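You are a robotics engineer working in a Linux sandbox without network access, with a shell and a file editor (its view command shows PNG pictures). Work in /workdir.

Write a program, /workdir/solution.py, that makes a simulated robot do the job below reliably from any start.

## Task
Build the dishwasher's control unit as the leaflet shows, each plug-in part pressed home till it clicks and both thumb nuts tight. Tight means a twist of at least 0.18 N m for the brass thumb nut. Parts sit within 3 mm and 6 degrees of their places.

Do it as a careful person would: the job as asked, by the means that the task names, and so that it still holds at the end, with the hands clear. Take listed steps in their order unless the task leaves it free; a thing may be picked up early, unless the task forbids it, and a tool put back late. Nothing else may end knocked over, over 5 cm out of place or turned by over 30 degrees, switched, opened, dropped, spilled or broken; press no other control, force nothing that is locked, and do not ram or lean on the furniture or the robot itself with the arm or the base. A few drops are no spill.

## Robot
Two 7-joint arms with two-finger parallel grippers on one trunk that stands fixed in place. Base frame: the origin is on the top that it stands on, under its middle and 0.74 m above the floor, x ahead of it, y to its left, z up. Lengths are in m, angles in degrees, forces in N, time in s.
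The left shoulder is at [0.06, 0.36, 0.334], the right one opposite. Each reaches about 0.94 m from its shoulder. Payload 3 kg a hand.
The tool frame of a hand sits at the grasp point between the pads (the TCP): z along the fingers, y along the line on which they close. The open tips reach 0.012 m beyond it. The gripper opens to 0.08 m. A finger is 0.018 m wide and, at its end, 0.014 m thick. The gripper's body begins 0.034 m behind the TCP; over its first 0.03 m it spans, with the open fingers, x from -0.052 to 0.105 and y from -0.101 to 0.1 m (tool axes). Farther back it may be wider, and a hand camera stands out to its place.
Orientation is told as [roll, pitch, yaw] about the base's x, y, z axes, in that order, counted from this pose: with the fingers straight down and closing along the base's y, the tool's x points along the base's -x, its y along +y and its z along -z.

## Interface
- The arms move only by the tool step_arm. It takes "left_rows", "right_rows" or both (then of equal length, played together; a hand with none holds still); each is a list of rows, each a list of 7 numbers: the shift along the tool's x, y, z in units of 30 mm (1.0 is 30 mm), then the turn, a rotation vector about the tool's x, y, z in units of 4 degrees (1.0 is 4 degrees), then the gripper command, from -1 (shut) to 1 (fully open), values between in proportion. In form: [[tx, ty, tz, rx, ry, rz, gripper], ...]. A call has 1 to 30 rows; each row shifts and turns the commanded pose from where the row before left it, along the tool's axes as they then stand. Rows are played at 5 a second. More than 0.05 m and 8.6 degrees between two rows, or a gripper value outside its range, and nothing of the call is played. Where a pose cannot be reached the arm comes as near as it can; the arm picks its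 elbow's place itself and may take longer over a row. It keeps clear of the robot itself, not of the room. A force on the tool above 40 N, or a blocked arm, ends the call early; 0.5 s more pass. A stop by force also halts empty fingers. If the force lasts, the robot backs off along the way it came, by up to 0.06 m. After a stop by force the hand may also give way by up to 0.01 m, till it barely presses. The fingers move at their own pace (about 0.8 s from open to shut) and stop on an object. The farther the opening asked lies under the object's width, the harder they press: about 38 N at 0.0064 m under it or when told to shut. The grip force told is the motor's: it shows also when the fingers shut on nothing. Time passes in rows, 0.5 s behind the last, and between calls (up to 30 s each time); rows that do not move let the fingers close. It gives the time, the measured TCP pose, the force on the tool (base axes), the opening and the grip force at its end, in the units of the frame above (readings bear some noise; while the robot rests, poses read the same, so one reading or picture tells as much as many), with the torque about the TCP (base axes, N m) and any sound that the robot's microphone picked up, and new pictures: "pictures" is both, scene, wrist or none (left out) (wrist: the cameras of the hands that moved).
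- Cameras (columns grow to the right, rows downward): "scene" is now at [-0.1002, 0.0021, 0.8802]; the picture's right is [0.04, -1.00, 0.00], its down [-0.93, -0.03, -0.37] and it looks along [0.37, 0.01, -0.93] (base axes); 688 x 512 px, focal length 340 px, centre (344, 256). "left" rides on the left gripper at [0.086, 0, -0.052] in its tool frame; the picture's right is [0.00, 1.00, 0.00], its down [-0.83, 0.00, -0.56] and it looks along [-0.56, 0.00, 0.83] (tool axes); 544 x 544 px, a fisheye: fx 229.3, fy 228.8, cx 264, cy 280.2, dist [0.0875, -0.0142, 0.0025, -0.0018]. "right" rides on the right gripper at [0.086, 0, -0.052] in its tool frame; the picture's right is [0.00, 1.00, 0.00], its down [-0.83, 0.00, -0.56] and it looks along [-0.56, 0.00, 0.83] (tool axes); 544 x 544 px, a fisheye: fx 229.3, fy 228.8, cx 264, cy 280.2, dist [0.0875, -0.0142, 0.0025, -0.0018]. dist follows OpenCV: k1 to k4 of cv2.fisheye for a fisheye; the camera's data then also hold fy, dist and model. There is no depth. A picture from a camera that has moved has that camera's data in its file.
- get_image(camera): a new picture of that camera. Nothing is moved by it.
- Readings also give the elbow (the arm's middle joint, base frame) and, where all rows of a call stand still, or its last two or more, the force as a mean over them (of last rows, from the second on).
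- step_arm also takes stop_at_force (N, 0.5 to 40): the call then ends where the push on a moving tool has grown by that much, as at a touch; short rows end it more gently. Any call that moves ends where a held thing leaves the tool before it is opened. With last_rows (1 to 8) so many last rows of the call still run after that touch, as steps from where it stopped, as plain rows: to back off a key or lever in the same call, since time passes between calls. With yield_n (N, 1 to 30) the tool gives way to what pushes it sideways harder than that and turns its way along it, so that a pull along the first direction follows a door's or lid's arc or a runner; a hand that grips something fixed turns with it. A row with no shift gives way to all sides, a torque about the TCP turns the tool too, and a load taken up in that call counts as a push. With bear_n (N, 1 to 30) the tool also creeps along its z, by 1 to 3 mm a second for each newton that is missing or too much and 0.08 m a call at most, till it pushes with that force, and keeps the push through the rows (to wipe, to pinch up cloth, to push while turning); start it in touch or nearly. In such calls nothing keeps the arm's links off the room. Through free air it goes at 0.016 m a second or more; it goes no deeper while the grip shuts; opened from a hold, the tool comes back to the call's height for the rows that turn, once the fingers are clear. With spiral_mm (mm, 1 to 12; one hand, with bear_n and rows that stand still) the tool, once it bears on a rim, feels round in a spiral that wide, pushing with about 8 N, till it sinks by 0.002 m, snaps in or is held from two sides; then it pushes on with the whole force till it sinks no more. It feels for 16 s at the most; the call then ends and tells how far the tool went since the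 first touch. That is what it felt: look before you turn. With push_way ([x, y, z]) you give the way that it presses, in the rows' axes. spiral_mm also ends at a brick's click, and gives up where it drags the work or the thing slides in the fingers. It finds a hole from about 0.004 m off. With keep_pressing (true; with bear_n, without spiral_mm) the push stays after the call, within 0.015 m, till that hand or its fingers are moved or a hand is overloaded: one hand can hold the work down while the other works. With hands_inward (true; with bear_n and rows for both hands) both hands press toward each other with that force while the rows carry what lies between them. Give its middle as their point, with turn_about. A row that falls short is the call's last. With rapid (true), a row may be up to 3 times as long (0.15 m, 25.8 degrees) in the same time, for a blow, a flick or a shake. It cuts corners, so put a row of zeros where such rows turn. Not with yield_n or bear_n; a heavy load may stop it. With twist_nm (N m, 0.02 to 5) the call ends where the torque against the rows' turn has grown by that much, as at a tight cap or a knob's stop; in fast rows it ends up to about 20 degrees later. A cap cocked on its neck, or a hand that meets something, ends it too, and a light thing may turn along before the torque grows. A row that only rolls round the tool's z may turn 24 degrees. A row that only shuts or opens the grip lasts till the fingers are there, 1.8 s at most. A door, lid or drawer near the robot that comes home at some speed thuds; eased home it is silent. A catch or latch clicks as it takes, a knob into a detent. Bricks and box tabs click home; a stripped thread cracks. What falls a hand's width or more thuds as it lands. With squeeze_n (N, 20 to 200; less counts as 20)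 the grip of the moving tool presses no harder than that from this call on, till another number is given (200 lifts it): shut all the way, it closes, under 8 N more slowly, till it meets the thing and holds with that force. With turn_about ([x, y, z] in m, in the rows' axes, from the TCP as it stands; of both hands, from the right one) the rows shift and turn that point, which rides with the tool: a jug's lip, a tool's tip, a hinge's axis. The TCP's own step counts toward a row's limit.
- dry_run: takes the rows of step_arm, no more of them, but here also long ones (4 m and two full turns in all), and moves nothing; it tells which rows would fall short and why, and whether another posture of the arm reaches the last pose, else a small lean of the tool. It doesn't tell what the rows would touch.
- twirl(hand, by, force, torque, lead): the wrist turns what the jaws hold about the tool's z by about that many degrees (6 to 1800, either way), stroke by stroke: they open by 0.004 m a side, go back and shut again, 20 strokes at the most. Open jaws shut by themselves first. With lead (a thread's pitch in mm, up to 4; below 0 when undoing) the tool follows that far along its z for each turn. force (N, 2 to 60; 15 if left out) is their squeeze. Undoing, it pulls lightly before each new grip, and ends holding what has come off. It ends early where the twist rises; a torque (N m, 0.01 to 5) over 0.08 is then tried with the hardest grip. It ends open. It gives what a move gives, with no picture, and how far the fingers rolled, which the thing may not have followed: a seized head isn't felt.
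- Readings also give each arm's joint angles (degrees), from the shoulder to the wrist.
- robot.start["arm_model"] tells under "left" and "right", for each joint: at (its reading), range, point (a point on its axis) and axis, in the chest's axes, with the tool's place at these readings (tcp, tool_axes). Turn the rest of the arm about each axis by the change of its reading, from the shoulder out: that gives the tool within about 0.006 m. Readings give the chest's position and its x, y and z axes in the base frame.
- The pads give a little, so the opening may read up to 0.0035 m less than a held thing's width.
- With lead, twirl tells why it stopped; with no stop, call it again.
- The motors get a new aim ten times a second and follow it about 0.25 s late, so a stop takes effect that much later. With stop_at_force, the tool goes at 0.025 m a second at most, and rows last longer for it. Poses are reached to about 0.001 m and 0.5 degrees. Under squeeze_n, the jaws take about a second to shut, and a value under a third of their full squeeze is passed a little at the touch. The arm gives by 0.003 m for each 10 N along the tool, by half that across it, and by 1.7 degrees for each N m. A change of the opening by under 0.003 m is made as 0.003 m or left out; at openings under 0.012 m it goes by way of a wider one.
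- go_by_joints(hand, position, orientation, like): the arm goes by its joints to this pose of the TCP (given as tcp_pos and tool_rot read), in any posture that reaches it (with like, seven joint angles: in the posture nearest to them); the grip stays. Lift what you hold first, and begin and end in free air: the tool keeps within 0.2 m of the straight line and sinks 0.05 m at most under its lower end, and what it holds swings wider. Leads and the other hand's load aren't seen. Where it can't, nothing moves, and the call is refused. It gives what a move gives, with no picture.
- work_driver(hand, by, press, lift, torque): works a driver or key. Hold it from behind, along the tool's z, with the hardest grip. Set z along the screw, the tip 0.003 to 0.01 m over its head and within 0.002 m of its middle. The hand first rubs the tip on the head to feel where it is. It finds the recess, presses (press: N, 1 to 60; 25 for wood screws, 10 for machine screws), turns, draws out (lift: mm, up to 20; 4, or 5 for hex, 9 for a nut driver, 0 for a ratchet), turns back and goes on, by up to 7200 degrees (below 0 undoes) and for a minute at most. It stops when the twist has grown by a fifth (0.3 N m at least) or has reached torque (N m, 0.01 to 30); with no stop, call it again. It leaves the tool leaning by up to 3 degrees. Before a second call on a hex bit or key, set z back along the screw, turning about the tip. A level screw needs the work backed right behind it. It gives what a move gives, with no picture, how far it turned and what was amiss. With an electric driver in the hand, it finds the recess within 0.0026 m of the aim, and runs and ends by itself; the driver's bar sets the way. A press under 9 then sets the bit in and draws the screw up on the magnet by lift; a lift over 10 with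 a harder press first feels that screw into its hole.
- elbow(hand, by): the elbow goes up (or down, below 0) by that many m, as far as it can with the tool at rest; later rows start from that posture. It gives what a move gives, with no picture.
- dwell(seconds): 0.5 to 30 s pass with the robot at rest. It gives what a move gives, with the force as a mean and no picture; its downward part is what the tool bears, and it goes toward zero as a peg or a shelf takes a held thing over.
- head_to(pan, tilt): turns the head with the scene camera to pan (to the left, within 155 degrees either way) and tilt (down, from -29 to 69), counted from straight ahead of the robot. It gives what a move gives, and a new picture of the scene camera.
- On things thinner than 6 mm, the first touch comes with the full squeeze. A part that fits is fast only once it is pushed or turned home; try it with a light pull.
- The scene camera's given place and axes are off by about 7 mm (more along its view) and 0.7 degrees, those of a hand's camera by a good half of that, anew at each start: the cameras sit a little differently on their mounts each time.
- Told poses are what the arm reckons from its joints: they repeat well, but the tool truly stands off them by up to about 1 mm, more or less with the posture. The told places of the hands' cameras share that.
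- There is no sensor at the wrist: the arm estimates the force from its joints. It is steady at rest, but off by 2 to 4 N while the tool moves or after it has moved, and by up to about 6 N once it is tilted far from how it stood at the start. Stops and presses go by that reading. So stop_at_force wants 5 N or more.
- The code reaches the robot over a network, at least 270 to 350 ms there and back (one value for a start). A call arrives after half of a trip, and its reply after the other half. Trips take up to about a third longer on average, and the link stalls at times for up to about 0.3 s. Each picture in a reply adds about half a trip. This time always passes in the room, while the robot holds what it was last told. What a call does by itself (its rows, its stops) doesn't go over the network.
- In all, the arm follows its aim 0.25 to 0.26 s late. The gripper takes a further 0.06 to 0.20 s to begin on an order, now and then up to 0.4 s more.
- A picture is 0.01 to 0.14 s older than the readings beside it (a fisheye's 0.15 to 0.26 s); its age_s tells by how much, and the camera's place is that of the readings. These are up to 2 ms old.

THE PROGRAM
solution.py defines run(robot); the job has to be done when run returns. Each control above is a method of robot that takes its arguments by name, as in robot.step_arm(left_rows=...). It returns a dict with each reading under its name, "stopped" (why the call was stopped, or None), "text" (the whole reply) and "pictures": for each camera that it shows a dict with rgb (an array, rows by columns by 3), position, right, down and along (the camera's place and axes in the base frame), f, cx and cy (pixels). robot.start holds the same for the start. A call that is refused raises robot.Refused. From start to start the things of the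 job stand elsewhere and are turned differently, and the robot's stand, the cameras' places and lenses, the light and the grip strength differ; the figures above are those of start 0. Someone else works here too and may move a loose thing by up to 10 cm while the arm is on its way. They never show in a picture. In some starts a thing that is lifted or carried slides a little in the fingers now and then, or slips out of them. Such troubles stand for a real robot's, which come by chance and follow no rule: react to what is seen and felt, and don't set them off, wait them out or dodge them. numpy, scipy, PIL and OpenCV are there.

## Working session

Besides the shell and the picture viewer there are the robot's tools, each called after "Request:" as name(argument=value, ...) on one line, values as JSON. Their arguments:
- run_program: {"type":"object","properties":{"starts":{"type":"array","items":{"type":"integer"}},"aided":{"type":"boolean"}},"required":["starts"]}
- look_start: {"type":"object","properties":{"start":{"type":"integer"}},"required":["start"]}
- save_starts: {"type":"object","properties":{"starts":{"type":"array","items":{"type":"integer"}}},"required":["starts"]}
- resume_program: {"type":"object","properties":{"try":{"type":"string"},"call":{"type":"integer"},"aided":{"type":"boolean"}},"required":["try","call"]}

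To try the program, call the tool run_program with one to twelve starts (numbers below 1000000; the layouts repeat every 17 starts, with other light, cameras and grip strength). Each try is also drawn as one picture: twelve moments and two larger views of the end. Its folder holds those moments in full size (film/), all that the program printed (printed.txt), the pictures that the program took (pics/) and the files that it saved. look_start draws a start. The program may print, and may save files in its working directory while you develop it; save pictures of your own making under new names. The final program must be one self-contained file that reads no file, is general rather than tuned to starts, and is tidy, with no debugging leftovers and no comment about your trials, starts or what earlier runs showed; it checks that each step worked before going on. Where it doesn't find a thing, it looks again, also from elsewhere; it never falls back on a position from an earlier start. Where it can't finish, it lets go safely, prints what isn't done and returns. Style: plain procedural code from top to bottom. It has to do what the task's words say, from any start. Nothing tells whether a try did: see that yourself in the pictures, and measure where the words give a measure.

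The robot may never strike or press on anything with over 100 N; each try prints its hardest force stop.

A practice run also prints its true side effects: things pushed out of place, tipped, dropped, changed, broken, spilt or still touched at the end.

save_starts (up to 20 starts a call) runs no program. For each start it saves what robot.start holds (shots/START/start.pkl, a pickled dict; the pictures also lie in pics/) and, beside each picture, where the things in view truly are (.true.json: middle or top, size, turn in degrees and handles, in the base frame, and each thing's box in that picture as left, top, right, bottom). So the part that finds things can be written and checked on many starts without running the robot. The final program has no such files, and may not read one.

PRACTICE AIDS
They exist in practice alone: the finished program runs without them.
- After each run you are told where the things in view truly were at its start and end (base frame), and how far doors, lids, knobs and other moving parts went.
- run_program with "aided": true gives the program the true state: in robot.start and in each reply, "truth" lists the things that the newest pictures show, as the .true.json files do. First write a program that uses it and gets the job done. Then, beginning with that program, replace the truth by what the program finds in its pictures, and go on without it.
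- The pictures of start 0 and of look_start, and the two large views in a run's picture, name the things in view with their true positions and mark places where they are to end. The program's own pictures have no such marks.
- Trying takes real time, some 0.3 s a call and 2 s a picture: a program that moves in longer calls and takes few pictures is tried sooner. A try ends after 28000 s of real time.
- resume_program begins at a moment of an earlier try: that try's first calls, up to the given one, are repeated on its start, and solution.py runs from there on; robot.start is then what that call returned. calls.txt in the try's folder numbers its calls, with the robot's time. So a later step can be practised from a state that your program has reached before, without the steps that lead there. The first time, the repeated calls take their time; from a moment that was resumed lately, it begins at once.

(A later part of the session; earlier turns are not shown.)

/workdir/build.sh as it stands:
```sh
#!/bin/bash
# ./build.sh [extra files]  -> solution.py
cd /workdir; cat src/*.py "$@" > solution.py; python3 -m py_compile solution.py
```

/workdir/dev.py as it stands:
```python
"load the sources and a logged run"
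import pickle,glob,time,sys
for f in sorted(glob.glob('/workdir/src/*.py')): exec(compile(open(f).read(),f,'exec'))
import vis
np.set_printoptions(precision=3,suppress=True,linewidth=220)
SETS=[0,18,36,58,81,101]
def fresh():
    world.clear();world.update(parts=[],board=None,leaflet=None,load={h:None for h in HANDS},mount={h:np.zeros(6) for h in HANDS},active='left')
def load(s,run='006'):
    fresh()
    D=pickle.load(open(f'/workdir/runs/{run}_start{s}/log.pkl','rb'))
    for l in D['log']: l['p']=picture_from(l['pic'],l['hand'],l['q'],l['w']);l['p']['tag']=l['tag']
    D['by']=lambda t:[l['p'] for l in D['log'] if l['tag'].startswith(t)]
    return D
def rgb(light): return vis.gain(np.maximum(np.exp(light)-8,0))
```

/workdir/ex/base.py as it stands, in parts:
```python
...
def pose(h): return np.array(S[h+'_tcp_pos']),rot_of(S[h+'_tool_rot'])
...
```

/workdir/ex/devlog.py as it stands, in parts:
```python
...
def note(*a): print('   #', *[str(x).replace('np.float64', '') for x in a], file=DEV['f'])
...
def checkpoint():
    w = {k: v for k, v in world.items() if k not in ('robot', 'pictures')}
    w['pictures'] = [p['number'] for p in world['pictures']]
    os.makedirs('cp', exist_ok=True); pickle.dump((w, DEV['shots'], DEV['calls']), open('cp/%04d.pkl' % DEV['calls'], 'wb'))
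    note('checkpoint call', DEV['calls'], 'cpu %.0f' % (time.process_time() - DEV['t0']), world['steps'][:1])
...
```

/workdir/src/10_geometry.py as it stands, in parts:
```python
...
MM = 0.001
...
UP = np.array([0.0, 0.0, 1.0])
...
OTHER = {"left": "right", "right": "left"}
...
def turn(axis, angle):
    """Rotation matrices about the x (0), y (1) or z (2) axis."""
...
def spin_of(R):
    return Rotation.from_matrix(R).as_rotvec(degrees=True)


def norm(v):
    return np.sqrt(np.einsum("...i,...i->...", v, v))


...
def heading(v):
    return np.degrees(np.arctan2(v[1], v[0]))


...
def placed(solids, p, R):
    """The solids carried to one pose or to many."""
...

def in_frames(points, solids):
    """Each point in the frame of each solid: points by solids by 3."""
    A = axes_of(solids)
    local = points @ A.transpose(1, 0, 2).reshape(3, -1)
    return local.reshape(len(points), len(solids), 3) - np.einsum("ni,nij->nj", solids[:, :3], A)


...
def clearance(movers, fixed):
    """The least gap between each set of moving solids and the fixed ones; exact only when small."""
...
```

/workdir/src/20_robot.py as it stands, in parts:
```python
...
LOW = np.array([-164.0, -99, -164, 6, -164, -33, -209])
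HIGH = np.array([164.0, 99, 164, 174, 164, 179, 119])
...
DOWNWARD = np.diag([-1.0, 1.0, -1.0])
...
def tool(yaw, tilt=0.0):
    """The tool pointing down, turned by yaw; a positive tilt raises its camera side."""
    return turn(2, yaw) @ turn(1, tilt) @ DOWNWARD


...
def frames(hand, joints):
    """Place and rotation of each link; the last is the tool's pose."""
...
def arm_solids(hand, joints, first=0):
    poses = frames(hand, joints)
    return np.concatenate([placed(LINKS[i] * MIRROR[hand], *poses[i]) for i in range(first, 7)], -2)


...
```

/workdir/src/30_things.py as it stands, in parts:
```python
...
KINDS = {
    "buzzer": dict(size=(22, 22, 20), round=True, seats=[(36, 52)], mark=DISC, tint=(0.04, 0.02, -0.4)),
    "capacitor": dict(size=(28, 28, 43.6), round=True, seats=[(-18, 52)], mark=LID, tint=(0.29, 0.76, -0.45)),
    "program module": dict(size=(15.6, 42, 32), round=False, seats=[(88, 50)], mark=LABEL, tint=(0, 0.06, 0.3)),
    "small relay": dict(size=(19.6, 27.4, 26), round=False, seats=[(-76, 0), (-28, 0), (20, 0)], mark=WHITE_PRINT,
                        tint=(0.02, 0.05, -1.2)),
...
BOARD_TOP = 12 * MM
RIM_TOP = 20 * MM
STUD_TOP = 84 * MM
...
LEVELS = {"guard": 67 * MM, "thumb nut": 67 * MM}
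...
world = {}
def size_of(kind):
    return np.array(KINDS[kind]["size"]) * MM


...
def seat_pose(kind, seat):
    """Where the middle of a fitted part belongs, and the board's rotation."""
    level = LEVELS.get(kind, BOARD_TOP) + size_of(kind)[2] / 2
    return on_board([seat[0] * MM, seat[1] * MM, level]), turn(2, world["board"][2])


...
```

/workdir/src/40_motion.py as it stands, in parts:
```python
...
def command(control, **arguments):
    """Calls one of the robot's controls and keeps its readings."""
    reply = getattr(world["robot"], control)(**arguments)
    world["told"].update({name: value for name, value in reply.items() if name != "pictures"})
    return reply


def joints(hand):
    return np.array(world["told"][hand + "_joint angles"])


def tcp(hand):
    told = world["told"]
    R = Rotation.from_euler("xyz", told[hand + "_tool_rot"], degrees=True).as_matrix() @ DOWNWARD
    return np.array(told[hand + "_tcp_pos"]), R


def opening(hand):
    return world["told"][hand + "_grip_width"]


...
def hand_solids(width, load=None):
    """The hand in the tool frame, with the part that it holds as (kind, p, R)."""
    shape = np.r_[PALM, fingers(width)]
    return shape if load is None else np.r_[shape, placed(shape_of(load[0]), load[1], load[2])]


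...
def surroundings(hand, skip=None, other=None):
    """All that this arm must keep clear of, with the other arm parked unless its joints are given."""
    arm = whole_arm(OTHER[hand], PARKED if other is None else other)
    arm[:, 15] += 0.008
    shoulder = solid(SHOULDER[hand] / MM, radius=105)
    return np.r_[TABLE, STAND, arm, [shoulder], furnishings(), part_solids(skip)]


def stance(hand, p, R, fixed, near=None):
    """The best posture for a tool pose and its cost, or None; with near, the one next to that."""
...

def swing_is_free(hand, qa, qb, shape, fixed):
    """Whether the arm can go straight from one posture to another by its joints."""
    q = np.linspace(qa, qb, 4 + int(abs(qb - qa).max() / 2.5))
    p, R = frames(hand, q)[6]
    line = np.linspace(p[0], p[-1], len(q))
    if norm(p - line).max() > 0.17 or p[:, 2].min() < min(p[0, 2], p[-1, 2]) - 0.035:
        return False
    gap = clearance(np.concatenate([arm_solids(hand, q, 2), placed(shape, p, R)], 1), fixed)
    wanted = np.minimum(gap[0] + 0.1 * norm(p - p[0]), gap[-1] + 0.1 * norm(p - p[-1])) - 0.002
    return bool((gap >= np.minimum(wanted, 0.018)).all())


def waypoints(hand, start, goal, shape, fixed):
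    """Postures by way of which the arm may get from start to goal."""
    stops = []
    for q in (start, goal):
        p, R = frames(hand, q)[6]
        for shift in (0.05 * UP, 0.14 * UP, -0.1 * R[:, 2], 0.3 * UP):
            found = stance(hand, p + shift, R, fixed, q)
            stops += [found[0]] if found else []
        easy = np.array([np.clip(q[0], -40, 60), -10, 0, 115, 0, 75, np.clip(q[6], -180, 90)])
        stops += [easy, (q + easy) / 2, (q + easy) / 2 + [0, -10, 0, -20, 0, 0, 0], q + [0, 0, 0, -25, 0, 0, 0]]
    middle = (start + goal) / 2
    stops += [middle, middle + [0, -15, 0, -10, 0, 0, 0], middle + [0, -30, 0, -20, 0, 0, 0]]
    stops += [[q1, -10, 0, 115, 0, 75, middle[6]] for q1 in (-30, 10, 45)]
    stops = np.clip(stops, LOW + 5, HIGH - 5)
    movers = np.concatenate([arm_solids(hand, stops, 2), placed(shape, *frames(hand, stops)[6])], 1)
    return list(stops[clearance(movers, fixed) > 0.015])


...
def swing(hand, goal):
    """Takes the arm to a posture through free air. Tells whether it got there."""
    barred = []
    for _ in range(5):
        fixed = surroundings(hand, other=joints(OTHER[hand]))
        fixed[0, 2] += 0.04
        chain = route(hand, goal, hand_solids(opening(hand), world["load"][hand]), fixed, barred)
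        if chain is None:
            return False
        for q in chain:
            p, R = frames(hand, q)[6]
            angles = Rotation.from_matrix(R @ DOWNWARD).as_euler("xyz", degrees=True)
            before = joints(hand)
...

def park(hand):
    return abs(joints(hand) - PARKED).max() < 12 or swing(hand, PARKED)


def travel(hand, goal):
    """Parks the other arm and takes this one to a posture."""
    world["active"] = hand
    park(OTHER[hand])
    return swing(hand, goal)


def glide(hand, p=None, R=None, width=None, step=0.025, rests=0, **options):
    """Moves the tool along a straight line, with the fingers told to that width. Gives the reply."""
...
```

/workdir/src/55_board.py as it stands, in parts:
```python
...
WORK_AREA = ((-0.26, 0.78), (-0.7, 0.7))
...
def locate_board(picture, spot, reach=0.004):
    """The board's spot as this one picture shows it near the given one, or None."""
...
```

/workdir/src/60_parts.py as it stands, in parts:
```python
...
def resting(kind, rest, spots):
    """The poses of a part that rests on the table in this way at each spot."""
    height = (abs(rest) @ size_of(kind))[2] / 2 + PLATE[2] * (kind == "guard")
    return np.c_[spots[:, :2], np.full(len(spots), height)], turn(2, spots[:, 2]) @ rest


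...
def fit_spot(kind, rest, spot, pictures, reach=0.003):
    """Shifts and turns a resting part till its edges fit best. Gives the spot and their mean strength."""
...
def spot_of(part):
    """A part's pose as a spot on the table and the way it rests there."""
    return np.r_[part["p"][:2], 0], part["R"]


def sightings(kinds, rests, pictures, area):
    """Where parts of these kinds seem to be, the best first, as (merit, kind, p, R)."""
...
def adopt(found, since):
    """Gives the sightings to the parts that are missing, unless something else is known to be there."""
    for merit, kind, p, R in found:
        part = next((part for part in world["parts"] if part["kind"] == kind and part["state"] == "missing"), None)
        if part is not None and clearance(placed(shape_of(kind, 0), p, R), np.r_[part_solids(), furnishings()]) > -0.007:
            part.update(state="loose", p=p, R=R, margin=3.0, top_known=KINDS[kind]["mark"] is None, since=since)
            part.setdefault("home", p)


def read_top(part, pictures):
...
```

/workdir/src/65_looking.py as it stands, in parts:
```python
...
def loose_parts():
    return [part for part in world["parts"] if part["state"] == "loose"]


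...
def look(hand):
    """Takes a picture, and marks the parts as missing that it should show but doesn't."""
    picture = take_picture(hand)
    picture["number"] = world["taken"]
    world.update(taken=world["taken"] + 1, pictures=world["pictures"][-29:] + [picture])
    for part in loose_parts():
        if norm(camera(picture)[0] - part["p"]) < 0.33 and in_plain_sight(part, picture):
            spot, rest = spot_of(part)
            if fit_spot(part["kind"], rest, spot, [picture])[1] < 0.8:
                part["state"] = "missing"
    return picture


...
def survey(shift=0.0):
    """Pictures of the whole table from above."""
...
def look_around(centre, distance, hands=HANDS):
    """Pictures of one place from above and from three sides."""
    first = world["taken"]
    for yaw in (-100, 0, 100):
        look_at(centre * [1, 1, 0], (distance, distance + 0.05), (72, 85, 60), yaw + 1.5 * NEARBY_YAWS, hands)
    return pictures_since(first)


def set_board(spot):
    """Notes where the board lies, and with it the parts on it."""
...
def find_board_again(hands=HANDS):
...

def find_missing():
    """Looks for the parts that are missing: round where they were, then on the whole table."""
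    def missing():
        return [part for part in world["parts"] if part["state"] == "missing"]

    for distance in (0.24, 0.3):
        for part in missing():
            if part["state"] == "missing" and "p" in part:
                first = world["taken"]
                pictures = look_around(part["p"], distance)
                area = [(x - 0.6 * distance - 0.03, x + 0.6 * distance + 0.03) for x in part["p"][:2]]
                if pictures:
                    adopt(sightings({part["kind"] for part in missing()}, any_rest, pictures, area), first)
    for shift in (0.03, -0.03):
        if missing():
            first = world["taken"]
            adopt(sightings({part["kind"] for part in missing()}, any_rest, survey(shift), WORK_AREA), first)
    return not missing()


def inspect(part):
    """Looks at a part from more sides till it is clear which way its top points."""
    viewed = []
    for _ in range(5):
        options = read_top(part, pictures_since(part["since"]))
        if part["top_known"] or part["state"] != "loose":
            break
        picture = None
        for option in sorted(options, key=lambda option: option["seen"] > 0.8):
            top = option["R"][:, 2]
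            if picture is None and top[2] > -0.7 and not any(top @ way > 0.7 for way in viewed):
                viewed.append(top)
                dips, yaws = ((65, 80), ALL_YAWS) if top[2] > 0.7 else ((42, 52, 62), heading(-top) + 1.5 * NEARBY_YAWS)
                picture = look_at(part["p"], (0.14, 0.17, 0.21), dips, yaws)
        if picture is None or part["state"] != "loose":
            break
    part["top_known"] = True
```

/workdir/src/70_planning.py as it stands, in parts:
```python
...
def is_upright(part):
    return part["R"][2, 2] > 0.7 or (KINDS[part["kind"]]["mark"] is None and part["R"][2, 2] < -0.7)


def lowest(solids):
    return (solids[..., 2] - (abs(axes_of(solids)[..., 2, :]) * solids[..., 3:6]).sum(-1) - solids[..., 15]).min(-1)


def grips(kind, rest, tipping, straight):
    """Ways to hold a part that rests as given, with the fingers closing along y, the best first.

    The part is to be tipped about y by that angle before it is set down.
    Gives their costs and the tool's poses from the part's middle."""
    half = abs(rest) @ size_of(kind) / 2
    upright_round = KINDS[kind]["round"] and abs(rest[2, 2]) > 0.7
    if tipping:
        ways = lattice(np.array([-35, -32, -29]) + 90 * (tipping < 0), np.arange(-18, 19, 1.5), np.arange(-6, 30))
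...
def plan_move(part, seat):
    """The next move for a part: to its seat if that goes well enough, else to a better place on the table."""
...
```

```bash
cd /workdir && cat > src/80_handling.py <<'E'
# ---------------------------------------------------------------- handling the parts

TOUCH = 7.0
PRESSES = (14.0, 22.0, 30.0)
PITCH = 1.0 * MM
TIGHT = 0.28


def bar(hand, p, R):
    """Keeps later plans away from a tool pose that didn't work."""
    world["barred"].append((hand, p, R))


def tool_for(hand, p, R):
    """The tool's pose that puts the held part at this pose."""
    _, offset, tilt = world["load"][hand]
    return p - R @ tilt.T @ offset, R @ tilt.T


def held_pose(hand):
    (p, R), (_, offset, tilt) = tcp(hand), world["load"][hand]
    return p + R @ offset, R @ tilt


def holds(hand, width):
    return -0.005 < opening(hand) - width < 0.003


def height_over(hand, p):
    return tcp(hand)[0][2] - p[2]


def snapped(reply):
    return any(sound in str(reply.get("heard")) for sound in ("snap", "click"))


def refit(part, picture):
    spot, rest = spot_of(part)
    spot, strength = fit_spot(part["kind"], rest, spot, [picture], 0.003 if part["margin"] < 3 else 0.0045)
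    (p,), (R,) = resting(part["kind"], rest, spot[None])
    note("refit", (p - part["p"]) / MM, round(strength, 2))
    part.update(p=p, R=R, margin=1.0)


def pick_up(part, plan):
    """Grips a part and lifts it. Tells whether it is in the hand."""
    hand, (p, R), (p0, R0) = plan["hand"], plan["grasp"], (part["p"], part["R"])
    onward = route(hand, plan["before"], plan["after"], hand_solids(plan["width"], plan["load"]), obstacles(hand, part))
    if onward is None or not travel(hand, plan["before"]):
        note("no route", onward is None)
        bar(hand, p, R)
        return False
    above = world["aim"][hand]
    glide(hand, width=plan["gap"])
    picture = look(hand)
    if part["state"] != "loose":
        return False
    refit(part, picture)
    change = part["R"] @ R0.T
    if norm(part["p"] - p0) > 0.005 or norm(spin_of(change)) > 8:
        return False
    p, R = part["p"] + change @ (p - p0), change @ R
    reply = glide(hand, p + 0.6 * (above[0] - p), R, stop_at_force=TOUCH)
    if not reply["stopped"]:
        reply = glide(hand, p, R, step=0.004, stop_at_force=TOUCH)
    if norm(tcp(hand)[0] - p) > 0.003:
        note("blocked", (tcp(hand)[0] - p) / MM)
        glide(hand, *above)
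        bar(hand, p, R)
        return False
    glide(hand, width=0)
    if not holds(hand, plan["width"]):
        note("wrong width", opening(hand))
        glide(hand, width=plan["gap"])
        glide(hand, *above)
        part["state"] = "missing"
        return False
    p, R = tcp(hand)
    world["load"][hand] = (part["kind"], R.T @ (part["p"] - p) * [1, 0, 1], R.T @ part["R"])
    part["state"] = "held"
    look(hand)
    glide(hand, *above, step=0.012)
    return still_held(part, plan)


def still_held(part, plan):
    """Tells whether the part is still between the fingers; if not, it is missing from below the hand."""
    hand = plan["hand"]
    if opening(hand) > 0.5 * plan["width"] and world["told"][hand + "_grip_force"] > 5:
        return True
    note("lost", held_pose(hand)[0])
    part.update(state="missing", p=held_pose(hand)[0] * [1, 1, 0])
    world["load"][hand] = None
    return False


def let_go(hand, width, level):
    """Opens the fingers and takes them straight up to that level."""
    glide(hand, width=width)
    world["load"][hand] = None
    glide(hand, np.r_[world["aim"][hand][0][:2], level])


def set_down(part, plan, goal):
    """Lowers the held part onto the table, lets go and looks how it stands."""
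    hand, level = plan["hand"], tcp(plan["hand"])[0][2]
    look(hand)
    p, R = tool_for(hand, *goal)
    glide(hand, np.r_[p[:2], level], R)
    if not glide(hand, p + 0.01 * UP, stop_at_force=TOUCH)["stopped"]:
        glide(hand, p - 0.003 * UP, step=0.0012, stop_at_force=5)
    note("down", (tcp(hand)[0] - p) / MM)
    if still_held(part, plan):
        tipped = (goal[1].T @ UP) @ (part["R"].T @ UP) < 0.7
        part.update(state="loose", p=np.r_[held_pose(hand)[0][:2], goal[0][2]], R=goal[1], margin=2.0,
                    since=world["taken"], top_known=not (tipped and KINDS[part["kind"]]["mark"]))
        let_go(hand, plan["width"] + 0.01, level)
        picture = look(hand)
        if part["state"] == "loose":
            refit(part, picture)


def push(hand, force, **options):
    """Bears straight down with this force. Tells whether something snapped in."""
    return snapped(glide(hand, rests=6, bear_n=force, push_way=(-UP @ tcp(hand)[1]).tolist(), **options))


def lower(hand, p, R, entry, seated):
    """Lowers the held part towards the tool position p, and feels for the hole if it stops above seated.

    The hole begins at entry above p. Tells whether the part snapped in."""
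    glide(hand, np.r_[p[:2], tcp(hand)[0][2]], R)
    reply = glide(hand, p + (entry + 0.008) * UP, step=0.012, stop_at_force=TOUCH)
    if not reply["stopped"]:
        reply = glide(hand, p - 0.003 * UP, step=0.0015 if entry < 0.03 else 0.003, stop_at_force=TOUCH)
    note("first stop", (tcp(hand)[0] - p) / MM)
    home = snapped(reply)
    for width in (4, 8):
        if not home and height_over(hand, p) > seated and opening(hand) > 0.005:
            home = push(hand, PRESSES[0], spiral_mm=width)
            note("spiral", (tcp(hand)[0] - p) / MM)
            seated = max(seated, entry - 0.0015)
    return home


def plug_in(part, plan, p, R, level):
    """Presses the held part into its socket till it snaps, at need with the finger tips from above."""
    hand, entry = plan["hand"], RIM_TOP - BOARD_TOP
    home = lower(hand, p, R, entry, 0.003) or any(push(hand, force) for force in PRESSES)
    note("pressed", home, (tcp(hand)[0] - p) / MM)
    if not still_held(part, plan) or not (home or height_over(hand, p) < entry - 0.0015):
        return False
    top = seat_pose(part["kind"], plan["seat"])[0] + size_of(part["kind"])[2] / 2 * UP
    grip, load = tcp(hand), world["load"][hand]
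    let_go(hand, plan["width"] + 0.004, level)
    if not home:
        glide(hand, np.r_[top[:2], level], tool(heading(-R[:, 0])), width=0.006)
        home = snapped(glide(hand, top + 0.011 * UP, step=0.003, stop_at_force=TOUCH))
        home = home or any(push(hand, force) for force in PRESSES)
        note("finger tips", home, (tcp(hand)[0] - top) / MM)
        glide(hand, np.r_[top[:2], level])
    if not home:
        glide(hand, np.r_[grip[0][:2], level], grip[1], width=plan["width"] + 0.005)
        glide(hand, grip[0], step=0.004, stop_at_force=TOUCH)
        glide(hand, width=0)
        world["load"][hand] = load
    return home


def slip_over(part, plan, p, R, level):
    """Lowers the held spacer or guard over the studs and lets go. Tells whether it is down."""
    hand = plan["hand"]
    lower(hand, p, R, STUD_TOP - LEVELS.get(part["kind"], BOARD_TOP), 0.006)
    if not still_held(part, plan) or height_over(hand, p) > 0.01:
        return False
    let_go(hand, plan["width"] + 0.006, level)
    return True


def screw_on(part, plan, p, R, level):
    """Sets the held nut on its stud and turns it down. Tells whether it is tight."""
    hand = plan["hand"]
    lower(hand, p, R, STUD_TOP - LEVELS["thumb nut"], 0.011)
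    if not still_held(part, plan) or height_over(hand, p) > 0.014:
        return False
    start, turns, tight = tcp(hand)[0], 0.0, False
    while turns < 16 and not tight:
        reply = command("twirl", hand=hand, by=540, lead=PITCH / MM, torque=TIGHT)
        turns += reply.get("fingers rolled", 0) / 360 + 0.01
        tight = "torque" in str(reply["stopped"])
        note("twirl", round(turns, 1), (tcp(hand)[0] - p) / MM)
        world["aim"][hand] = tcp(hand)
        glide(hand, np.r_[start[:2], np.clip(start[2] - turns * PITCH, p[2], p[2] + 0.007)], R, plan["width"] + 0.012)
    let_go(hand, plan["width"] + 0.012, level)
    return tight


def put_in(part, plan):
    """Fits the held part. Tells whether it is fitted; if not, it is lifted off again."""
    hand, kind, yaw, level = plan["hand"], part["kind"], world["board"][2], tcp(plan["hand"])[0][2]
    picture = look(hand)
    spot = locate_board(picture, world["board"])
    spot = locate_board(picture, world["board"], 0.012) if spot is None else spot
    note("board", None if spot is None else (spot - world["board"]) / [MM, MM, 1])
    if spot is not None:
        set_board(spot)
    elif not world["board_checked"]:
        return False
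    goal = seat_pose(kind, plan["seat"])[0], turn(2, world["board"][2] - yaw) @ plan["goal"][1]
    fitting = {"spacer": slip_over, "guard": slip_over, "thumb nut": screw_on}.get(kind, plug_in)
    if fitting(part, plan, *tool_for(hand, *goal), level):
        part.update(state="fitted", p=goal[0], R=goal[1], margin=0.3)
        look(hand)
        return True
    glide(hand, np.r_[tcp(hand)[0][:2], level], step=0.012)
    return False


def move(part, plan):
    """Carries out a plan. A part that can't be brought to its goal goes back to where it was taken."""
    hand = plan["hand"]
    if not pick_up(part, plan):
        return
    arrived = swing(hand, plan["after"])
    if not still_held(part, plan):
        return
    if arrived and not plan["final"]:
        set_down(part, plan, plan["goal"])
    elif not (arrived and put_in(part, plan)) and world["load"][hand] and still_held(part, plan):
        note("put back", arrived)
        if not arrived:
            bar(hand, *tool_for(hand, *plan["goal"]))
        if swing(hand, plan["before"]) and still_held(part, plan):
            set_down(part, plan, (part["p"], part["R"]))
            if arrived:
                part["state"] = "missing"
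                world["board_checked"] = find_board_again()


def fit(kind, seat):
    """Gets a part of this kind into its seat. Tells whether it is there."""
    world.update(barred=[], board_checked=False)
    for _ in range(20):
        checkpoint()
        if any(part["state"] == "missing" for part in world["parts"]):
            find_missing(kind)
        choices = [part for part in loose_parts() if part["kind"] == kind]
        if not choices or any(world["load"].values()):
            return False
        choices.sort(key=lambda part: (not is_upright(part), norm(part["p"] - seat_pose(kind, seat)[0])))
        for part in choices:
            if part["state"] == "loose" and not part["top_known"]:
                inspect(part)
            plan = plan_move(part, seat) if part["state"] == "loose" else None
            note("plan", kind, seat, part["p"], part["R"][:, 2].round(1), plan and (plan["hand"], plan["final"], round(plan["cost"], 1)))
            if plan:
                move(part, dict(plan, seat=seat))
                break
        if part["state"] == "fitted":
            return True
    return False


E
python3 - <<'E'
s=open('src/40_motion.py').read()
a=s.index("def waypoints(");b=s.index("def park(")
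s=s[:a]+'''def waypoints(hand, start, goal, fixed):
    """Postures by way of which the arm can mostly get from start to goal."""
    stops = []
    for q in (start, goal):
        p, R = frames(hand, q)[6]
        for shift in (0.05 * UP, 0.14 * UP, -0.1 * R[:, 2], 0.3 * UP):
            found = stance(hand, p + shift, R, fixed, q)
            stops += [found[0]] if found else []
        easy = np.array([np.clip(q[0], -40, 60), -10, 0, 115, 0, 75, np.clip(q[6], -180, 90)])
        stops += [easy, (q + easy) / 2, (q + easy) / 2 + [0, -10, 0, -20, 0, 0, 0], q + [0, 0, 0, -25, 0, 0, 0]]
    middle = (start + goal) / 2
    stops += [middle, middle + [0, -15, 0, -10, 0, 0, 0], middle + [0, -30, 0, -20, 0, 0, 0]]
    return np.array(stops + [[q1, -10, 0, 115, 0, 75, middle[6]] for q1 in (-30, 10, 45)])


def detours(hand, start, goal):
    """More postures, scattered round both ends and between them, with the tool higher than at the ends."""
    shares = np.repeat([0, 0, 0.2, 0.5, 0.8, 1, 1], 40)[:, None]
    scatter = np.repeat([8, 20, 25, 30, 25, 20, 8], 40)[:, None] * np.random.default_rng(1).normal(size=(280, 7))
    stops = start + shares * (goal - start) + scatter
    levels = frames(hand, np.r_[stops, [start, goal]])[6][0][:, 2]
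    return stops[(levels[:-2] > levels[-2:].min() + 0.02) & (levels[:-2] < 0.6)]


def chain_through(nodes, is_open):
    """The quickest chain of open swings from the first node to the second, or None."""
    reached, queue = set(), [(0.0, 0.0, [0])]
    for _ in range(900):
        while queue and queue[0][2][-1] in reached:
            heapq.heappop(queue)
        if not queue:
            break
        _, spent, chain = heapq.heappop(queue)
        last = chain[-1]
        if last and not is_open(nodes[chain[-2]], nodes[last]):
            continue
        if last == 1:
            return nodes[chain]
        reached.add(last)
        for i in set(range(len(nodes))) - reached:
            total = spent + 50 + abs(nodes[i] - nodes[last]).max()
            heapq.heappush(queue, (total + 1.3 * abs(nodes[i] - nodes[1]).max() + 50 * (i != 1), total, chain + [i]))
    return None


def route(hand, start, goal, shape, fixed, refused=()):
    """The postures after the start on a free way to the goal, or None."""
    def is_open(qa, qb):
        tried = any(abs(qa - a).max() < 4 and abs(qb - b).max() < 4 for a, b in refused)
        return not tried and swing_is_free(hand, qa, qb, shape, fixed)

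    if is_open(start, goal):
        return [goal]
    stops = waypoints(hand, start, goal, fixed)
    for stops in (stops, np.r_[stops, detours(hand, start, goal)]):
        stops = np.clip(stops, LOW + 5, HIGH - 5)
        movers = np.concatenate([arm_solids(hand, stops, 2), placed(shape, *frames(hand, stops)[6])], 1)
        stops = stops[clearance(movers, fixed) > 0.012]
        backward = frames(hand, goal)[6][0][2] < frames(hand, start)[6][0][2]
        chain = chain_through(np.r_[[goal, start] if backward else [start, goal], stops],
                              (lambda qa, qb: is_open(qb, qa)) if backward else is_open)
        if chain is not None:
            return list(chain[::-1] if backward else chain)[1:]
    return None


def obstacles(hand, skip=None, other=None):
    """The surroundings for a swing, which also stays above anything unknown on the table."""
    fixed = surroundings(hand, skip, other)
    fixed[0, 2] += 0.04
    return fixed


def swing(hand, goal):
    """Takes the arm to a posture through free air. Tells whether it got there."""
    refused = []
    for _ in range(5):
        chain = route(hand, joints(hand), goal, hand_solids(opening(hand), world["load"][hand]),
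                      obstacles(hand, other=joints(OTHER[hand])), refused)
        if chain is None:
            return False
        for q in chain:
            p, R = frames(hand, q)[6]
            angles = Rotation.from_matrix(R @ DOWNWARD).as_euler("xyz", degrees=True)
            before = joints(hand)
            try:
                command("go_by_joints", hand=hand, position=p.tolist(), orientation=angles.tolist(), like=q.tolist())
            except world["robot"].Refused:
                refused.append((before, q))
                break
            arrived = norm(tcp(hand)[0] - p) < 0.004
            world["aim"][hand] = (p, R) if arrived else tcp(hand)
            if world["load"][hand] is not None and opening(hand) < 0.005:
                return False
            if not arrived:
                refused.append((joints(hand), q))
                break
        else:
            return True
    return False


'''+s[b:]
open('src/40_motion.py','w').write(s)
s=open('src/65_looking.py').read()
a=s.index("def find_missing(");b=s.index("def inspect(")
s=s[:a]+'''def find_missing(kind=None):
    """Looks for the missing parts round where they were; on the whole table too while one of this kind is needed."""
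    def missing():
        return [part for part in world["parts"] if part["state"] == "missing"]

    def needed():
        return missing() if kind is None else not any(part["kind"] == kind for part in loose_parts())

    for distance in (0.24, 0.3):
        for part in missing():
            if part["state"] == "missing" and "p" in part:
                first = world["taken"]
                pictures = look_around(part["p"], distance)
                area = [(x - 0.6 * distance - 0.03, x + 0.6 * distance + 0.03) for x in part["p"][:2]]
                if pictures:
                    adopt(sightings({part["kind"] for part in missing()}, any_rest, pictures, area), first)
    for shift in (0.03, -0.03):
        if needed():
            first = world["taken"]
            adopt(sightings({part["kind"] for part in missing()}, any_rest, survey(shift), WORK_AREA), first)


'''+s[b:]
s=s.replace("""                part["state"] = "missing"
    return picture""","""                part["state"] = "missing"
                note("gone", part["kind"], part["p"])
    return picture""")
open('src/65_looking.py','w').write(s)
s=open('src/60_parts.py').read()
s=s.replace("""            part.setdefault("home", p)
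""","""            part.setdefault("home", p)
            note("found", kind, p, R[:, 2].round(1), round(merit, 2))
""")
open('src/60_parts.py','w').write(s)
s=open('dev.py').read()
s=s.replace("import vis\n","import vis\ndef note(*a): pass\n")
open('dev.py','w').write(s)
E
export OMP_NUM_THREADS=1 OPENBLAS_NUM_THREADS=1; (python3 t5.py 1 2 3 5 > /tmp/a.txt 2>&1 &  python3 t5.py 16 14 13 12 > /tmp/b.txt 2>&1; wait); cat /tmp/a.txt /tmp/b.txt
```

```text
1 47 s buz:rF2.0 | pro:lM1.5 rT4.7 rF0.7 | sma:lT6.1 lF5.6!a | sma:rM9.5 rT6.4 lF3.8 | sma:lM1.4 lM1.2 lT6.8 lF0.6 | hea:rF4.7 | yel:rT4.0 rF0.6 | red:lM3.9 rT5.2 rF0.6 | blu:lT3.8 lF2.0 | whi:lM1.5 lT4.4 lF2.0 | spa:rF1.8 | spa:rF0.5 | gua:rF0.2 | thu:lF1.0 | thu:rF0.9
2 53 s buz:lM0.5 rF2.5 | cap:rT1.4 rF0.5 | pro:rM0.7 rT3.8 lF1.0 | sma:rM2.0 rT4.0 rF5.1 | sma:lT4.1 rF4.4 | sma:rM2.5!a rM0.5 lT6.3 rF0.8 | hea:rF3.6 | yel:rT3.2 lF1.2 | red:lT4.5 lF3.0 | blu:lM0.9 lT3.3 lF1.4 | whi:lM1.8 lT3.2 lF1.4 | spa:FAIL | spa:lF0.2 | gua:rF0.8 | thu:rF1.3
3 69 s buz:rF1.9 | cap:rT1.3 lF0.9 | pro:lM4.5 rM2.6 lT8.4!a rF2.6 | sma:rM1.3 lT7.1 rF5.5 | sma:rM2.3 rT5.3 rF4.8 | sma:lT3.2 rF1.9 | hea:rF4.7 | yel:lM1.4 lT3.7 lF2.2 | red:rT5.0 rF0.9 | blu:lT5.1 lF2.6 | whi:lM0.5 rT5.3 lF1.8 | spa:rF0.7 | spa:rM1.4 lF0.6 | gua:rF0.6 | thu:rM4.1 rF0.7
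5 47 s buz:lF1.8 | cap:lM0.5 lT1.9 lF0.3 | pro:lT4.4 lF1.4 | sma:rT4.2 rF4.6 | sma:rM1.4 lT2.4 rF4.3 | sma:rM0.7 lT2.8 rF1.6 | hea:lF4.6 | yel:rM9.6 lT4.5 rF1.1 | red:rM0.9 rT6.3!a rF0.8 | blu:rM0.5 lT4.4 lF1.6 | whi:lM1.9 lT4.7 lF2.7 | spa:rM1.7 rF0.6 | gua:rF0.3 | thu:lM0.6 rF1.1 | thu:lF1.1
16 43 s buz:rM0.7 lF2.2 | cap:rT1.3 lF0.8 | pro:rM2.9!a rT2.3 lF2.5 | sma:rM7.2!a rT1.9 rF3.8 | sma:rM2.8!a rT2.7 rF3.8 | sma:rT4.6 lF0.9 | hea:FAIL | yel:rM4.3 lT4.6 rF0.8 | red:rT3.0 lF1.5 | blu:rM1.6 rT3.0 rF1.5 | whi:lM3.5 rT3.6 lF1.8 | spa:rM4.5!a lF0.8 | spa:rM2.3!a rF1.2 | gua:lF1.2 | thu:lF0.7
14 48 s buz:rM1.5 lF3.0 | cap:rT1.6 lF2.5 | pro:rM3.4 rT3.8 rF0.9 | sma:rM1.5 lT3.7 rF5.5 | sma:rM1.3 rT5.4 rF3.9 | sma:lM1.0 lT2.2 lF0.5 | hea:lF4.3 | yel:lM1.3 lT5.8!a lF0.7 | red:lM0.9 rT3.2 lF1.1 | blu:lM1.0 lT6.9 lF1.5 | whi:lM2.2 lT7.6 lF1.4 | spa:rF0.6 | spa:rM0.3 lF0.8 | gua:lF0.3 | thu:rF0.9
13 47 s cap:rT1.7 rF0.6 | pro:rM1.2 rT3.6 lF1.0 | sma:rT5.0 rF5.2 | sma:rM0.9 rT5.3 rF3.9 | sma:rM4.8 lT7.7!a rF0.9 | hea:lF4.6 | yel:lM1.2 lT5.3 rF1.2 | red:rT3.2 rF0.8 | blu:lM0.8 rT3.2 lF1.8 | whi:lM1.4 rT3.6 lF1.8 | spa:rF0.7 | spa:rM1.6 lF1.0 | gua:lF0.3 | thu:lM2.8 lF1.3 | thu:rM4.5 lF1.1
12 32 s buz:lF1.8 | cap:lM0.6 rT3.3 rF0.7 | pro:rM2.6 rT3.5 rF0.5 | sma:lT4.2 rF5.8 | sma:lT2.0 lF4.1 | sma:rM3.0 lT5.0 rF1.7 | hea:lF3.1 | yel:rT3.4 rF0.8 | red:rT7.8 rF0.8 | blu:rT3.1 lF1.9 | whi:rT3.5 rF1.7 | spa:rF0.4 | spa:lF0.6 | gua:lF0.3 | thu:lF2.0
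```

```bash
cd /workdir && python3 - <<'E'
s=open('src/40_motion.py').read()
a=s.index("def swing_is_free(");b=s.index("def waypoints(")
s=s[:a]+'''def swing_is_free(hand, qa, qb, shape, fixed):
    """Whether the arm can go straight from one posture to another by its joints.

    It has to stay above anything unknown on the table, and away from what is known, as far as its ends allow."""
    q = np.linspace(qa, qb, 4 + int(abs(qb - qa).max() / 2.5))
    p, R = frames(hand, q)[6]
    line = np.linspace(p[0], p[-1], len(q))
    if norm(p - line).max() > 0.17 or p[:, 2].min() < min(p[0, 2], p[-1, 2]) - 0.035:
        return False
    movers = np.concatenate([arm_solids(hand, q, 2), placed(shape, p, R)], 1)

    def is_kept(gap, usual):
        wanted = np.minimum(gap[0] + 0.1 * norm(p - p[0]), gap[-1] + 0.1 * norm(p - p[-1])) - 0.002
        return bool((gap >= np.minimum(wanted, usual)).all())

    return is_kept(lowest(movers), 0.058) and is_kept(clearance(movers, fixed[1:]), 0.018)


'''+s[b:]
a=s.index("def obstacles(");b=s.index("def swing(hand")
s=s[:a]+s[b:]
s=s.replace("obstacles(hand, other=joints(OTHER[hand]))","surroundings(hand, other=joints(OTHER[hand]))")
s=s.replace("stops = stops[clearance(movers, fixed) > 0.012]","stops = stops[(clearance(movers, fixed) > 0.012) & (lowest(movers) > 0.05)]")
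open('src/40_motion.py','w').write(s)
s=open('src/80_handling.py').read()
s=s.replace("obstacles(hand, part)","surroundings(hand, part)")
open('src/80_handling.py','w').write(s)
s=open('src/70_planning.py').read()
a=s.index("def lowest(");b=s.index("def grips(")
f=s[a:b];s=s[:a]+s[b:]
open('src/70_planning.py','w').write(s)
s=open('src/10_geometry.py').read()
s=s.replace("def in_frames(",f+"def in_frames(")
open('src/10_geometry.py','w').write(s)
E
echo '{}' > cfg.json; ./build.sh ex/devlog.py
```

```text
(no output)
```

Request:
run_program(starts=[18,20,24,26,29])

```text
start 18: the program ran to its end; ended at 301 s after 148 calls; force stops 0; side effects: cu can is still touched; picture: runs/010_start18/film.png
truly, at the start (base frame, m): control board chassis middle [0.298, -0.002, 0.042], turned 96.0 degrees; spacer post middle [0.349, 0.237, 0.026], turned 155.0 degrees; spacer post middle [0.423, 0.27, 0.026], turned -23.0 degrees; splash guard middle [0.46, -0.026, 0.012], turned -91.0 degrees; small relay middle [0.467, 0.191, 0.01], turned -78.0 degrees; small relay middle [0.168, -0.024, 0.01], turned 96.0 degrees; red fuse plug middle [0.177, -0.3, 0.007], turned 29.0 degrees; yellow fuse plug middle [0.415, -0.311, 0.007], turned -62.0 degrees; white jumper middle [0.212, -0.221, 0.008], turned 68.0 degrees; blue jumper middle [0.362, -0.291, 0.008], turned 122.0 degrees; program module middle [0.391, 0.19, 0.008], turned 83.0 degrees; capacitor can middle [0.227, -0.485, 0.014], turned -58.0 degrees; round buzzer middle [0.457, -0.373, 0.01], turned -11.0 degrees; brass thumb nut middle [0.402, -0.223, 0.007], turned 164.0 degrees; brass thumb nut middle [0.494, -0.272, 0.007], turned -80.0 degrees; control unit leaflet middle [0.614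, -0.02, 0.133], turned -90.0 degrees
truly, at the end (base frame, m): control board chassis middle [0.298, -0.001, 0.042], turned 95.0 degrees; spacer post middle [0.349, 0.237, 0.026], turned 155.0 degrees; spacer post middle [0.423, 0.27, 0.026], turned -23.0 degrees; splash guard middle [0.46, -0.026, 0.012], turned -91.0 degrees; small relay middle [0.467, 0.191, 0.01], turned -78.0 degrees; small relay middle [0.086, 0.002, 0.01], turned 34.0 degrees; small relay middle [0.168, -0.024, 0.01], turned 96.0 degrees; heater relay middle [0.082, 0.182, 0.016], turned -86.0 degrees; red fuse plug middle [0.177, -0.3, 0.007], turned 29.0 degrees; yellow fuse plug middle [0.415, -0.311, 0.007], turned -62.0 degrees; white jumper middle [0.212, -0.221, 0.008], turned 68.0 degrees; blue jumper middle [0.362, -0.291, 0.008], turned 122.0 degrees; program module middle [0.391, 0.19, 0.008], turned 83.0 degrees; capacitor can middle [0.328, -0.749, 0.395], turned 18.0 degrees; round buzzer middle [0.243, 0.03, 0.022], turned 150.0 degrees; brass thumb nut middle [0.402, -0.223, 0.007], turned 164.0 degrees
Not done: capacitor, program module, small relay, small relay, small relay, heater relay, yellow fuse, red fuse, blue jumper, white jumper, spacer, spacer, guard, thumb nut, thumb nut
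t 300.9 cpu 45

start 20: the program ran to its end; ended at 419 s after 180 calls; force stops 1, the hardest at 40 N; side effects: none; picture: runs/010_start20/film.png
truly, at the start (base frame, m): control board chassis middle [0.281, 0.025, 0.042], turned -90.0 degrees; spacer post middle [0.392, 0.26, 0.026], turned -90.0 degrees; spacer post middle [0.2, 0.282, 0.026], turned 118.0 degrees; splash guard middle [0.45, -0.067, 0.012], turned -84.0 degrees; small relay middle [0.331, 0.245, 0.01], turned 98.0 degrees; small relay middle [0.158, 0.2, 0.01], turned 137.0 degrees; small relay middle [0.377, 0.318, 0.01], turned -84.0 degrees; heater relay middle [0.482, 0.272, 0.016], turned -143.0 degrees; red fuse plug middle [0.159, -0.165, 0.007], turned -72.0 degrees; yellow fuse plug middle [0.247, -0.196, 0.007], turned -62.0 degrees; white jumper middle [0.422, -0.242, 0.008], turned 19.0 degrees; blue jumper middle [0.138, -0.114, 0.008], turned -149.0 degrees; program module middle [0.269, 0.432, 0.008], turned 23.0 degrees; capacitor can middle [0.267, -0.328, 0.014], turned 123.0 degrees; round buzzer middle [0.477, -0.264, 0.01], turned 73.0 degrees; brass thumb nut middle [0.255, -0.486, 0.007], turned -28.0 degrees
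truly, at the end (base frame, m): control board chassis middle [0.281, 0.025, 0.042], turned -90.0 degrees; spacer post middle [0.392, 0.26, 0.026], turned -90.0 degrees; spacer post middle [0.2, 0.282, 0.026], turned 118.0 degrees; splash guard middle [0.45, -0.067, 0.012], turned -84.0 degrees; small relay middle [0.331, 0.245, 0.01], turned 98.0 degrees; small relay middle [0.158, 0.2, 0.01], turned 137.0 degrees; small relay middle [0.377, 0.318, 0.01], turned -84.0 degrees; heater relay middle [0.482, 0.272, 0.016], turned -143.0 degrees; red fuse plug middle [0.159, -0.165, 0.007], turned -72.0 degrees; yellow fuse plug middle [0.247, -0.196, 0.007], turned -62.0 degrees; white jumper middle [0.422, -0.242, 0.008], turned 19.0 degrees; blue jumper middle [0.138, -0.114, 0.008], turned -149.0 degrees; program module middle [0.29, 0.325, 0.008], turned -60.0 degrees; capacitor can middle [0.335, 0.042, 0.035], turned -77.0 degrees; round buzzer middle [0.333, -0.012, 0.022], turned 180.0 degrees; brass thumb nut middle [0.255, -0.486, 0.007], turned -28.0 degrees
Not done: program module, small relay, small relay, small relay, heater relay, yellow fuse, red fuse, blue jumper, white jumper, spacer, spacer, guard, thumb nut, thumb nut
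t 418.3 cpu 232

start 24: the program ran to its end; ended at 435 s after 220 calls; force stops 0; side effects: none; picture: runs/010_start24/film.png
truly, at the start (base frame, m): control board chassis middle [0.18, 0.012, 0.042], turned -78.0 degrees; spacer post middle [0.389, 0.274, 0.026], turned 64.0 degrees; spacer post middle [0.34, 0.322, 0.026], turned 117.0 degrees; splash guard middle [0.448, -0.027, 0.012], turned -92.0 degrees; small relay middle [0.226, 0.229, 0.01], turned -109.0 degrees; small relay middle [0.356, 0.183, 0.01], turned -107.0 degrees; small relay middle [0.446, 0.377, 0.01], turned 81.0 degrees; heater relay middle [0.426, 0.189, 0.016], turned 20.0 degrees; red fuse plug middle [0.337, -0.114, 0.007], turned 33.0 degrees; yellow fuse plug middle [0.339, -0.307, 0.007], turned 172.0 degrees; white jumper middle [0.143, -0.277, 0.008], turned 161.0 degrees; blue jumper middle [0.497, -0.293, 0.008], turned -114.0 degrees; program module middle [0.275, 0.322, 0.008], turned 103.0 degrees; capacitor can middle [0.351, -0.183, 0.014], turned 2.0 degrees; round buzzer middle [0.233, -0.177, 0.01], turned 50.0 degrees; brass thumb nut middle [0.453, -0.402, 0.007], turned -65.0 degrees
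truly, at the end (base frame, m): control board chassis middle [0.179, 0.011, 0.042], turned -78.0 degrees; spacer post middle [0.389, 0.274, 0.026], turned 64.0 degrees; spacer post middle [0.34, 0.322, 0.026], turned 117.0 degrees; splash guard middle [0.448, -0.027, 0.012], turned -92.0 degrees; small relay middle [0.226, 0.229, 0.01], turned -109.0 degrees; small relay middle [0.356, 0.183, 0.01], turned -107.0 degrees; small relay middle [0.446, 0.377, 0.01], turned 81.0 degrees; heater relay middle [0.426, 0.189, 0.016], turned 20.0 degrees; red fuse plug middle [0.337, -0.114, 0.007], turned 33.0 degrees; yellow fuse plug middle [0.339, -0.307, 0.007], turned 172.0 degrees; white jumper middle [0.143, -0.277, 0.008], turned 161.0 degrees; blue jumper middle [0.497, -0.293, 0.008], turned -114.0 degrees; program module middle [0.275, 0.322, 0.008], turned 103.0 degrees; capacitor can middle [0.226, 0.039, 0.034], turned 86.0 degrees; round buzzer middle [0.237, -0.014, 0.022], turned 2.0 degrees; brass thumb nut middle [0.453, -0.402, 0.007], turned -65.0 degrees
Not done: capacitor, program module, small relay, small relay, small relay, heater relay, yellow fuse, red fuse, blue jumper, white jumper, spacer, spacer, guard, thumb nut, thumb nut
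t 434.9 cpu 59

start 26: the program ran to its end; ended at 2234 s after 923 calls; force stops 0; side effects: none; picture: runs/010_start26/film.png
truly, at the start (base frame, m): control board chassis middle [0.305, 0.08, 0.042], turned -90.0 degrees; spacer post middle [0.254, 0.355, 0.026], turned 131.0 degrees; spacer post middle [0.453, 0.194, 0.026], turned -31.0 degrees; splash guard middle [0.456, 0.007, 0.012], turned -93.0 degrees; small relay middle [0.4, 0.481, 0.01], turned -70.0 degrees; small relay middle [0.317, 0.304, 0.01], turned -13.0 degrees; small relay middle [0.327, 0.381, 0.01], turned -97.0 degrees; heater relay middle [0.292, 0.442, 0.016], turned -53.0 degrees; red fuse plug middle [0.31, -0.362, 0.007], turned -172.0 degrees; yellow fuse plug middle [0.144, -0.131, 0.007], turned 12.0 degrees; white jumper middle [0.321, -0.282, 0.008], turned 91.0 degrees; blue jumper middle [0.163, -0.219, 0.008], turned 136.0 degrees; program module middle [0.541, 0.381, 0.008], turned -67.0 degrees; capacitor can middle [0.314, -0.147, 0.014], turned 51.0 degrees; round buzzer middle [0.267, -0.218, 0.01], turned -33.0 degrees; brass thumb nut middle [0.144, 0.05, 0.007], turned -48.0 degrees
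truly, at the end (base frame, m): control board chassis middle [0.303, 0.078, 0.042], turned -90.0 degrees; spacer post middle [0.302, -0.048, 0.038], turned 180.0 degrees; spacer post middle [0.304, 0.204, 0.038], turned -45.0 degrees; splash guard middle [0.303, 0.079, 0.076], turned -90.0 degrees; small relay middle [0.303, 0.058, 0.026], turned -89.0 degrees; small relay middle [0.303, 0.107, 0.027], turned 91.0 degrees; small relay middle [0.303, 0.154, 0.027], turned -90.0 degrees; heater relay middle [0.303, 0.0, 0.028], turned -90.0 degrees; red fuse plug middle [0.254, 0.158, 0.025], turned 90.0 degrees; yellow fuse plug middle [0.254, 0.114, 0.025], turned 90.0 degrees; white jumper middle [0.253, 0.052, 0.028], turned -89.0 degrees; blue jumper middle [0.253, 0.004, 0.028], turned -89.0 degrees; program module middle [0.353, -0.01, 0.028], turned -90.0 degrees; capacitor can middle [0.355, 0.095, 0.035], turned -57.0 degrees; round buzzer middle [0.355, 0.042, 0.022], turned -32.0 degrees; brass thumb nut middle [0.304, 0.204, 0.074], turned -25.0 degrees
t 2234.2 cpu 166

start 29: the program ran to its end; ended at 2010 s after 830 calls; force stops 0; side effects: none; picture: runs/010_start29/film.png
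truly, at the start (base frame, m): control board chassis middle [0.297, -0.014, 0.042], turned -91.0 degrees; spacer post middle [0.353, 0.232, 0.026], turned 11.0 degrees; spacer post middle [0.437, 0.234, 0.026], turned 148.0 degrees; splash guard middle [0.458, -0.024, 0.012], turned -92.0 degrees; small relay middle [0.243, 0.421, 0.01], turned -69.0 degrees; small relay middle [0.406, 0.437, 0.01], turned -123.0 degrees; small relay middle [0.441, 0.169, 0.01], turned -79.0 degrees; heater relay middle [0.481, 0.296, 0.016], turned -139.0 degrees; red fuse plug middle [0.236, -0.251, 0.007], turned -27.0 degrees; yellow fuse plug middle [0.494, -0.308, 0.007], turned 122.0 degrees; white jumper middle [0.398, -0.25, 0.008], turned -48.0 degrees; blue jumper middle [0.362, -0.324, 0.008], turned 16.0 degrees; program module middle [0.299, 0.221, 0.008], turned -85.0 degrees; capacitor can middle [0.143, -0.086, 0.014], turned -75.0 degrees; round buzzer middle [0.184, -0.193, 0.01], turned 133.0 degrees; brass thumb nut middle [0.339, -0.239, 0.007], turned -109.0 degrees
truly, at the end (base frame, m): control board chassis middle [0.297, -0.018, 0.042], turned -91.0 degrees; spacer post middle [0.294, -0.144, 0.038], turned 58.0 degrees; splash guard middle [0.296, -0.018, 0.076], turned -92.0 degrees; small relay middle [0.297, 0.01, 0.026], turned 89.0 degrees; small relay middle [0.296, -0.038, 0.026], turned -92.0 degrees; small relay middle [0.299, 0.058, 0.026], turned 90.0 degrees; heater relay middle [0.295, -0.096, 0.028], turned 89.0 degrees; red fuse plug middle [0.249, 0.063, 0.025], turned 89.0 degrees; yellow fuse plug middle [0.247, 0.019, 0.025], turned -91.0 degrees; white jumper middle [0.246, -0.043, 0.028], turned -92.0 degrees; blue jumper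 middle [0.245, -0.091, 0.028], turned -91.0 degrees; program module middle [0.344, -0.107, 0.028], turned 89.0 degrees; capacitor can middle [0.349, -0.001, 0.034], turned -119.0 degrees; round buzzer middle [0.348, -0.055, 0.022], turned 153.0 degrees; brass thumb nut middle [0.3, 0.108, 0.074], turned -165.0 degrees; brass thumb nut middle [0.294, -0.144, 0.074], turned 105.0 degrees
t 2009.8 cpu 133
```

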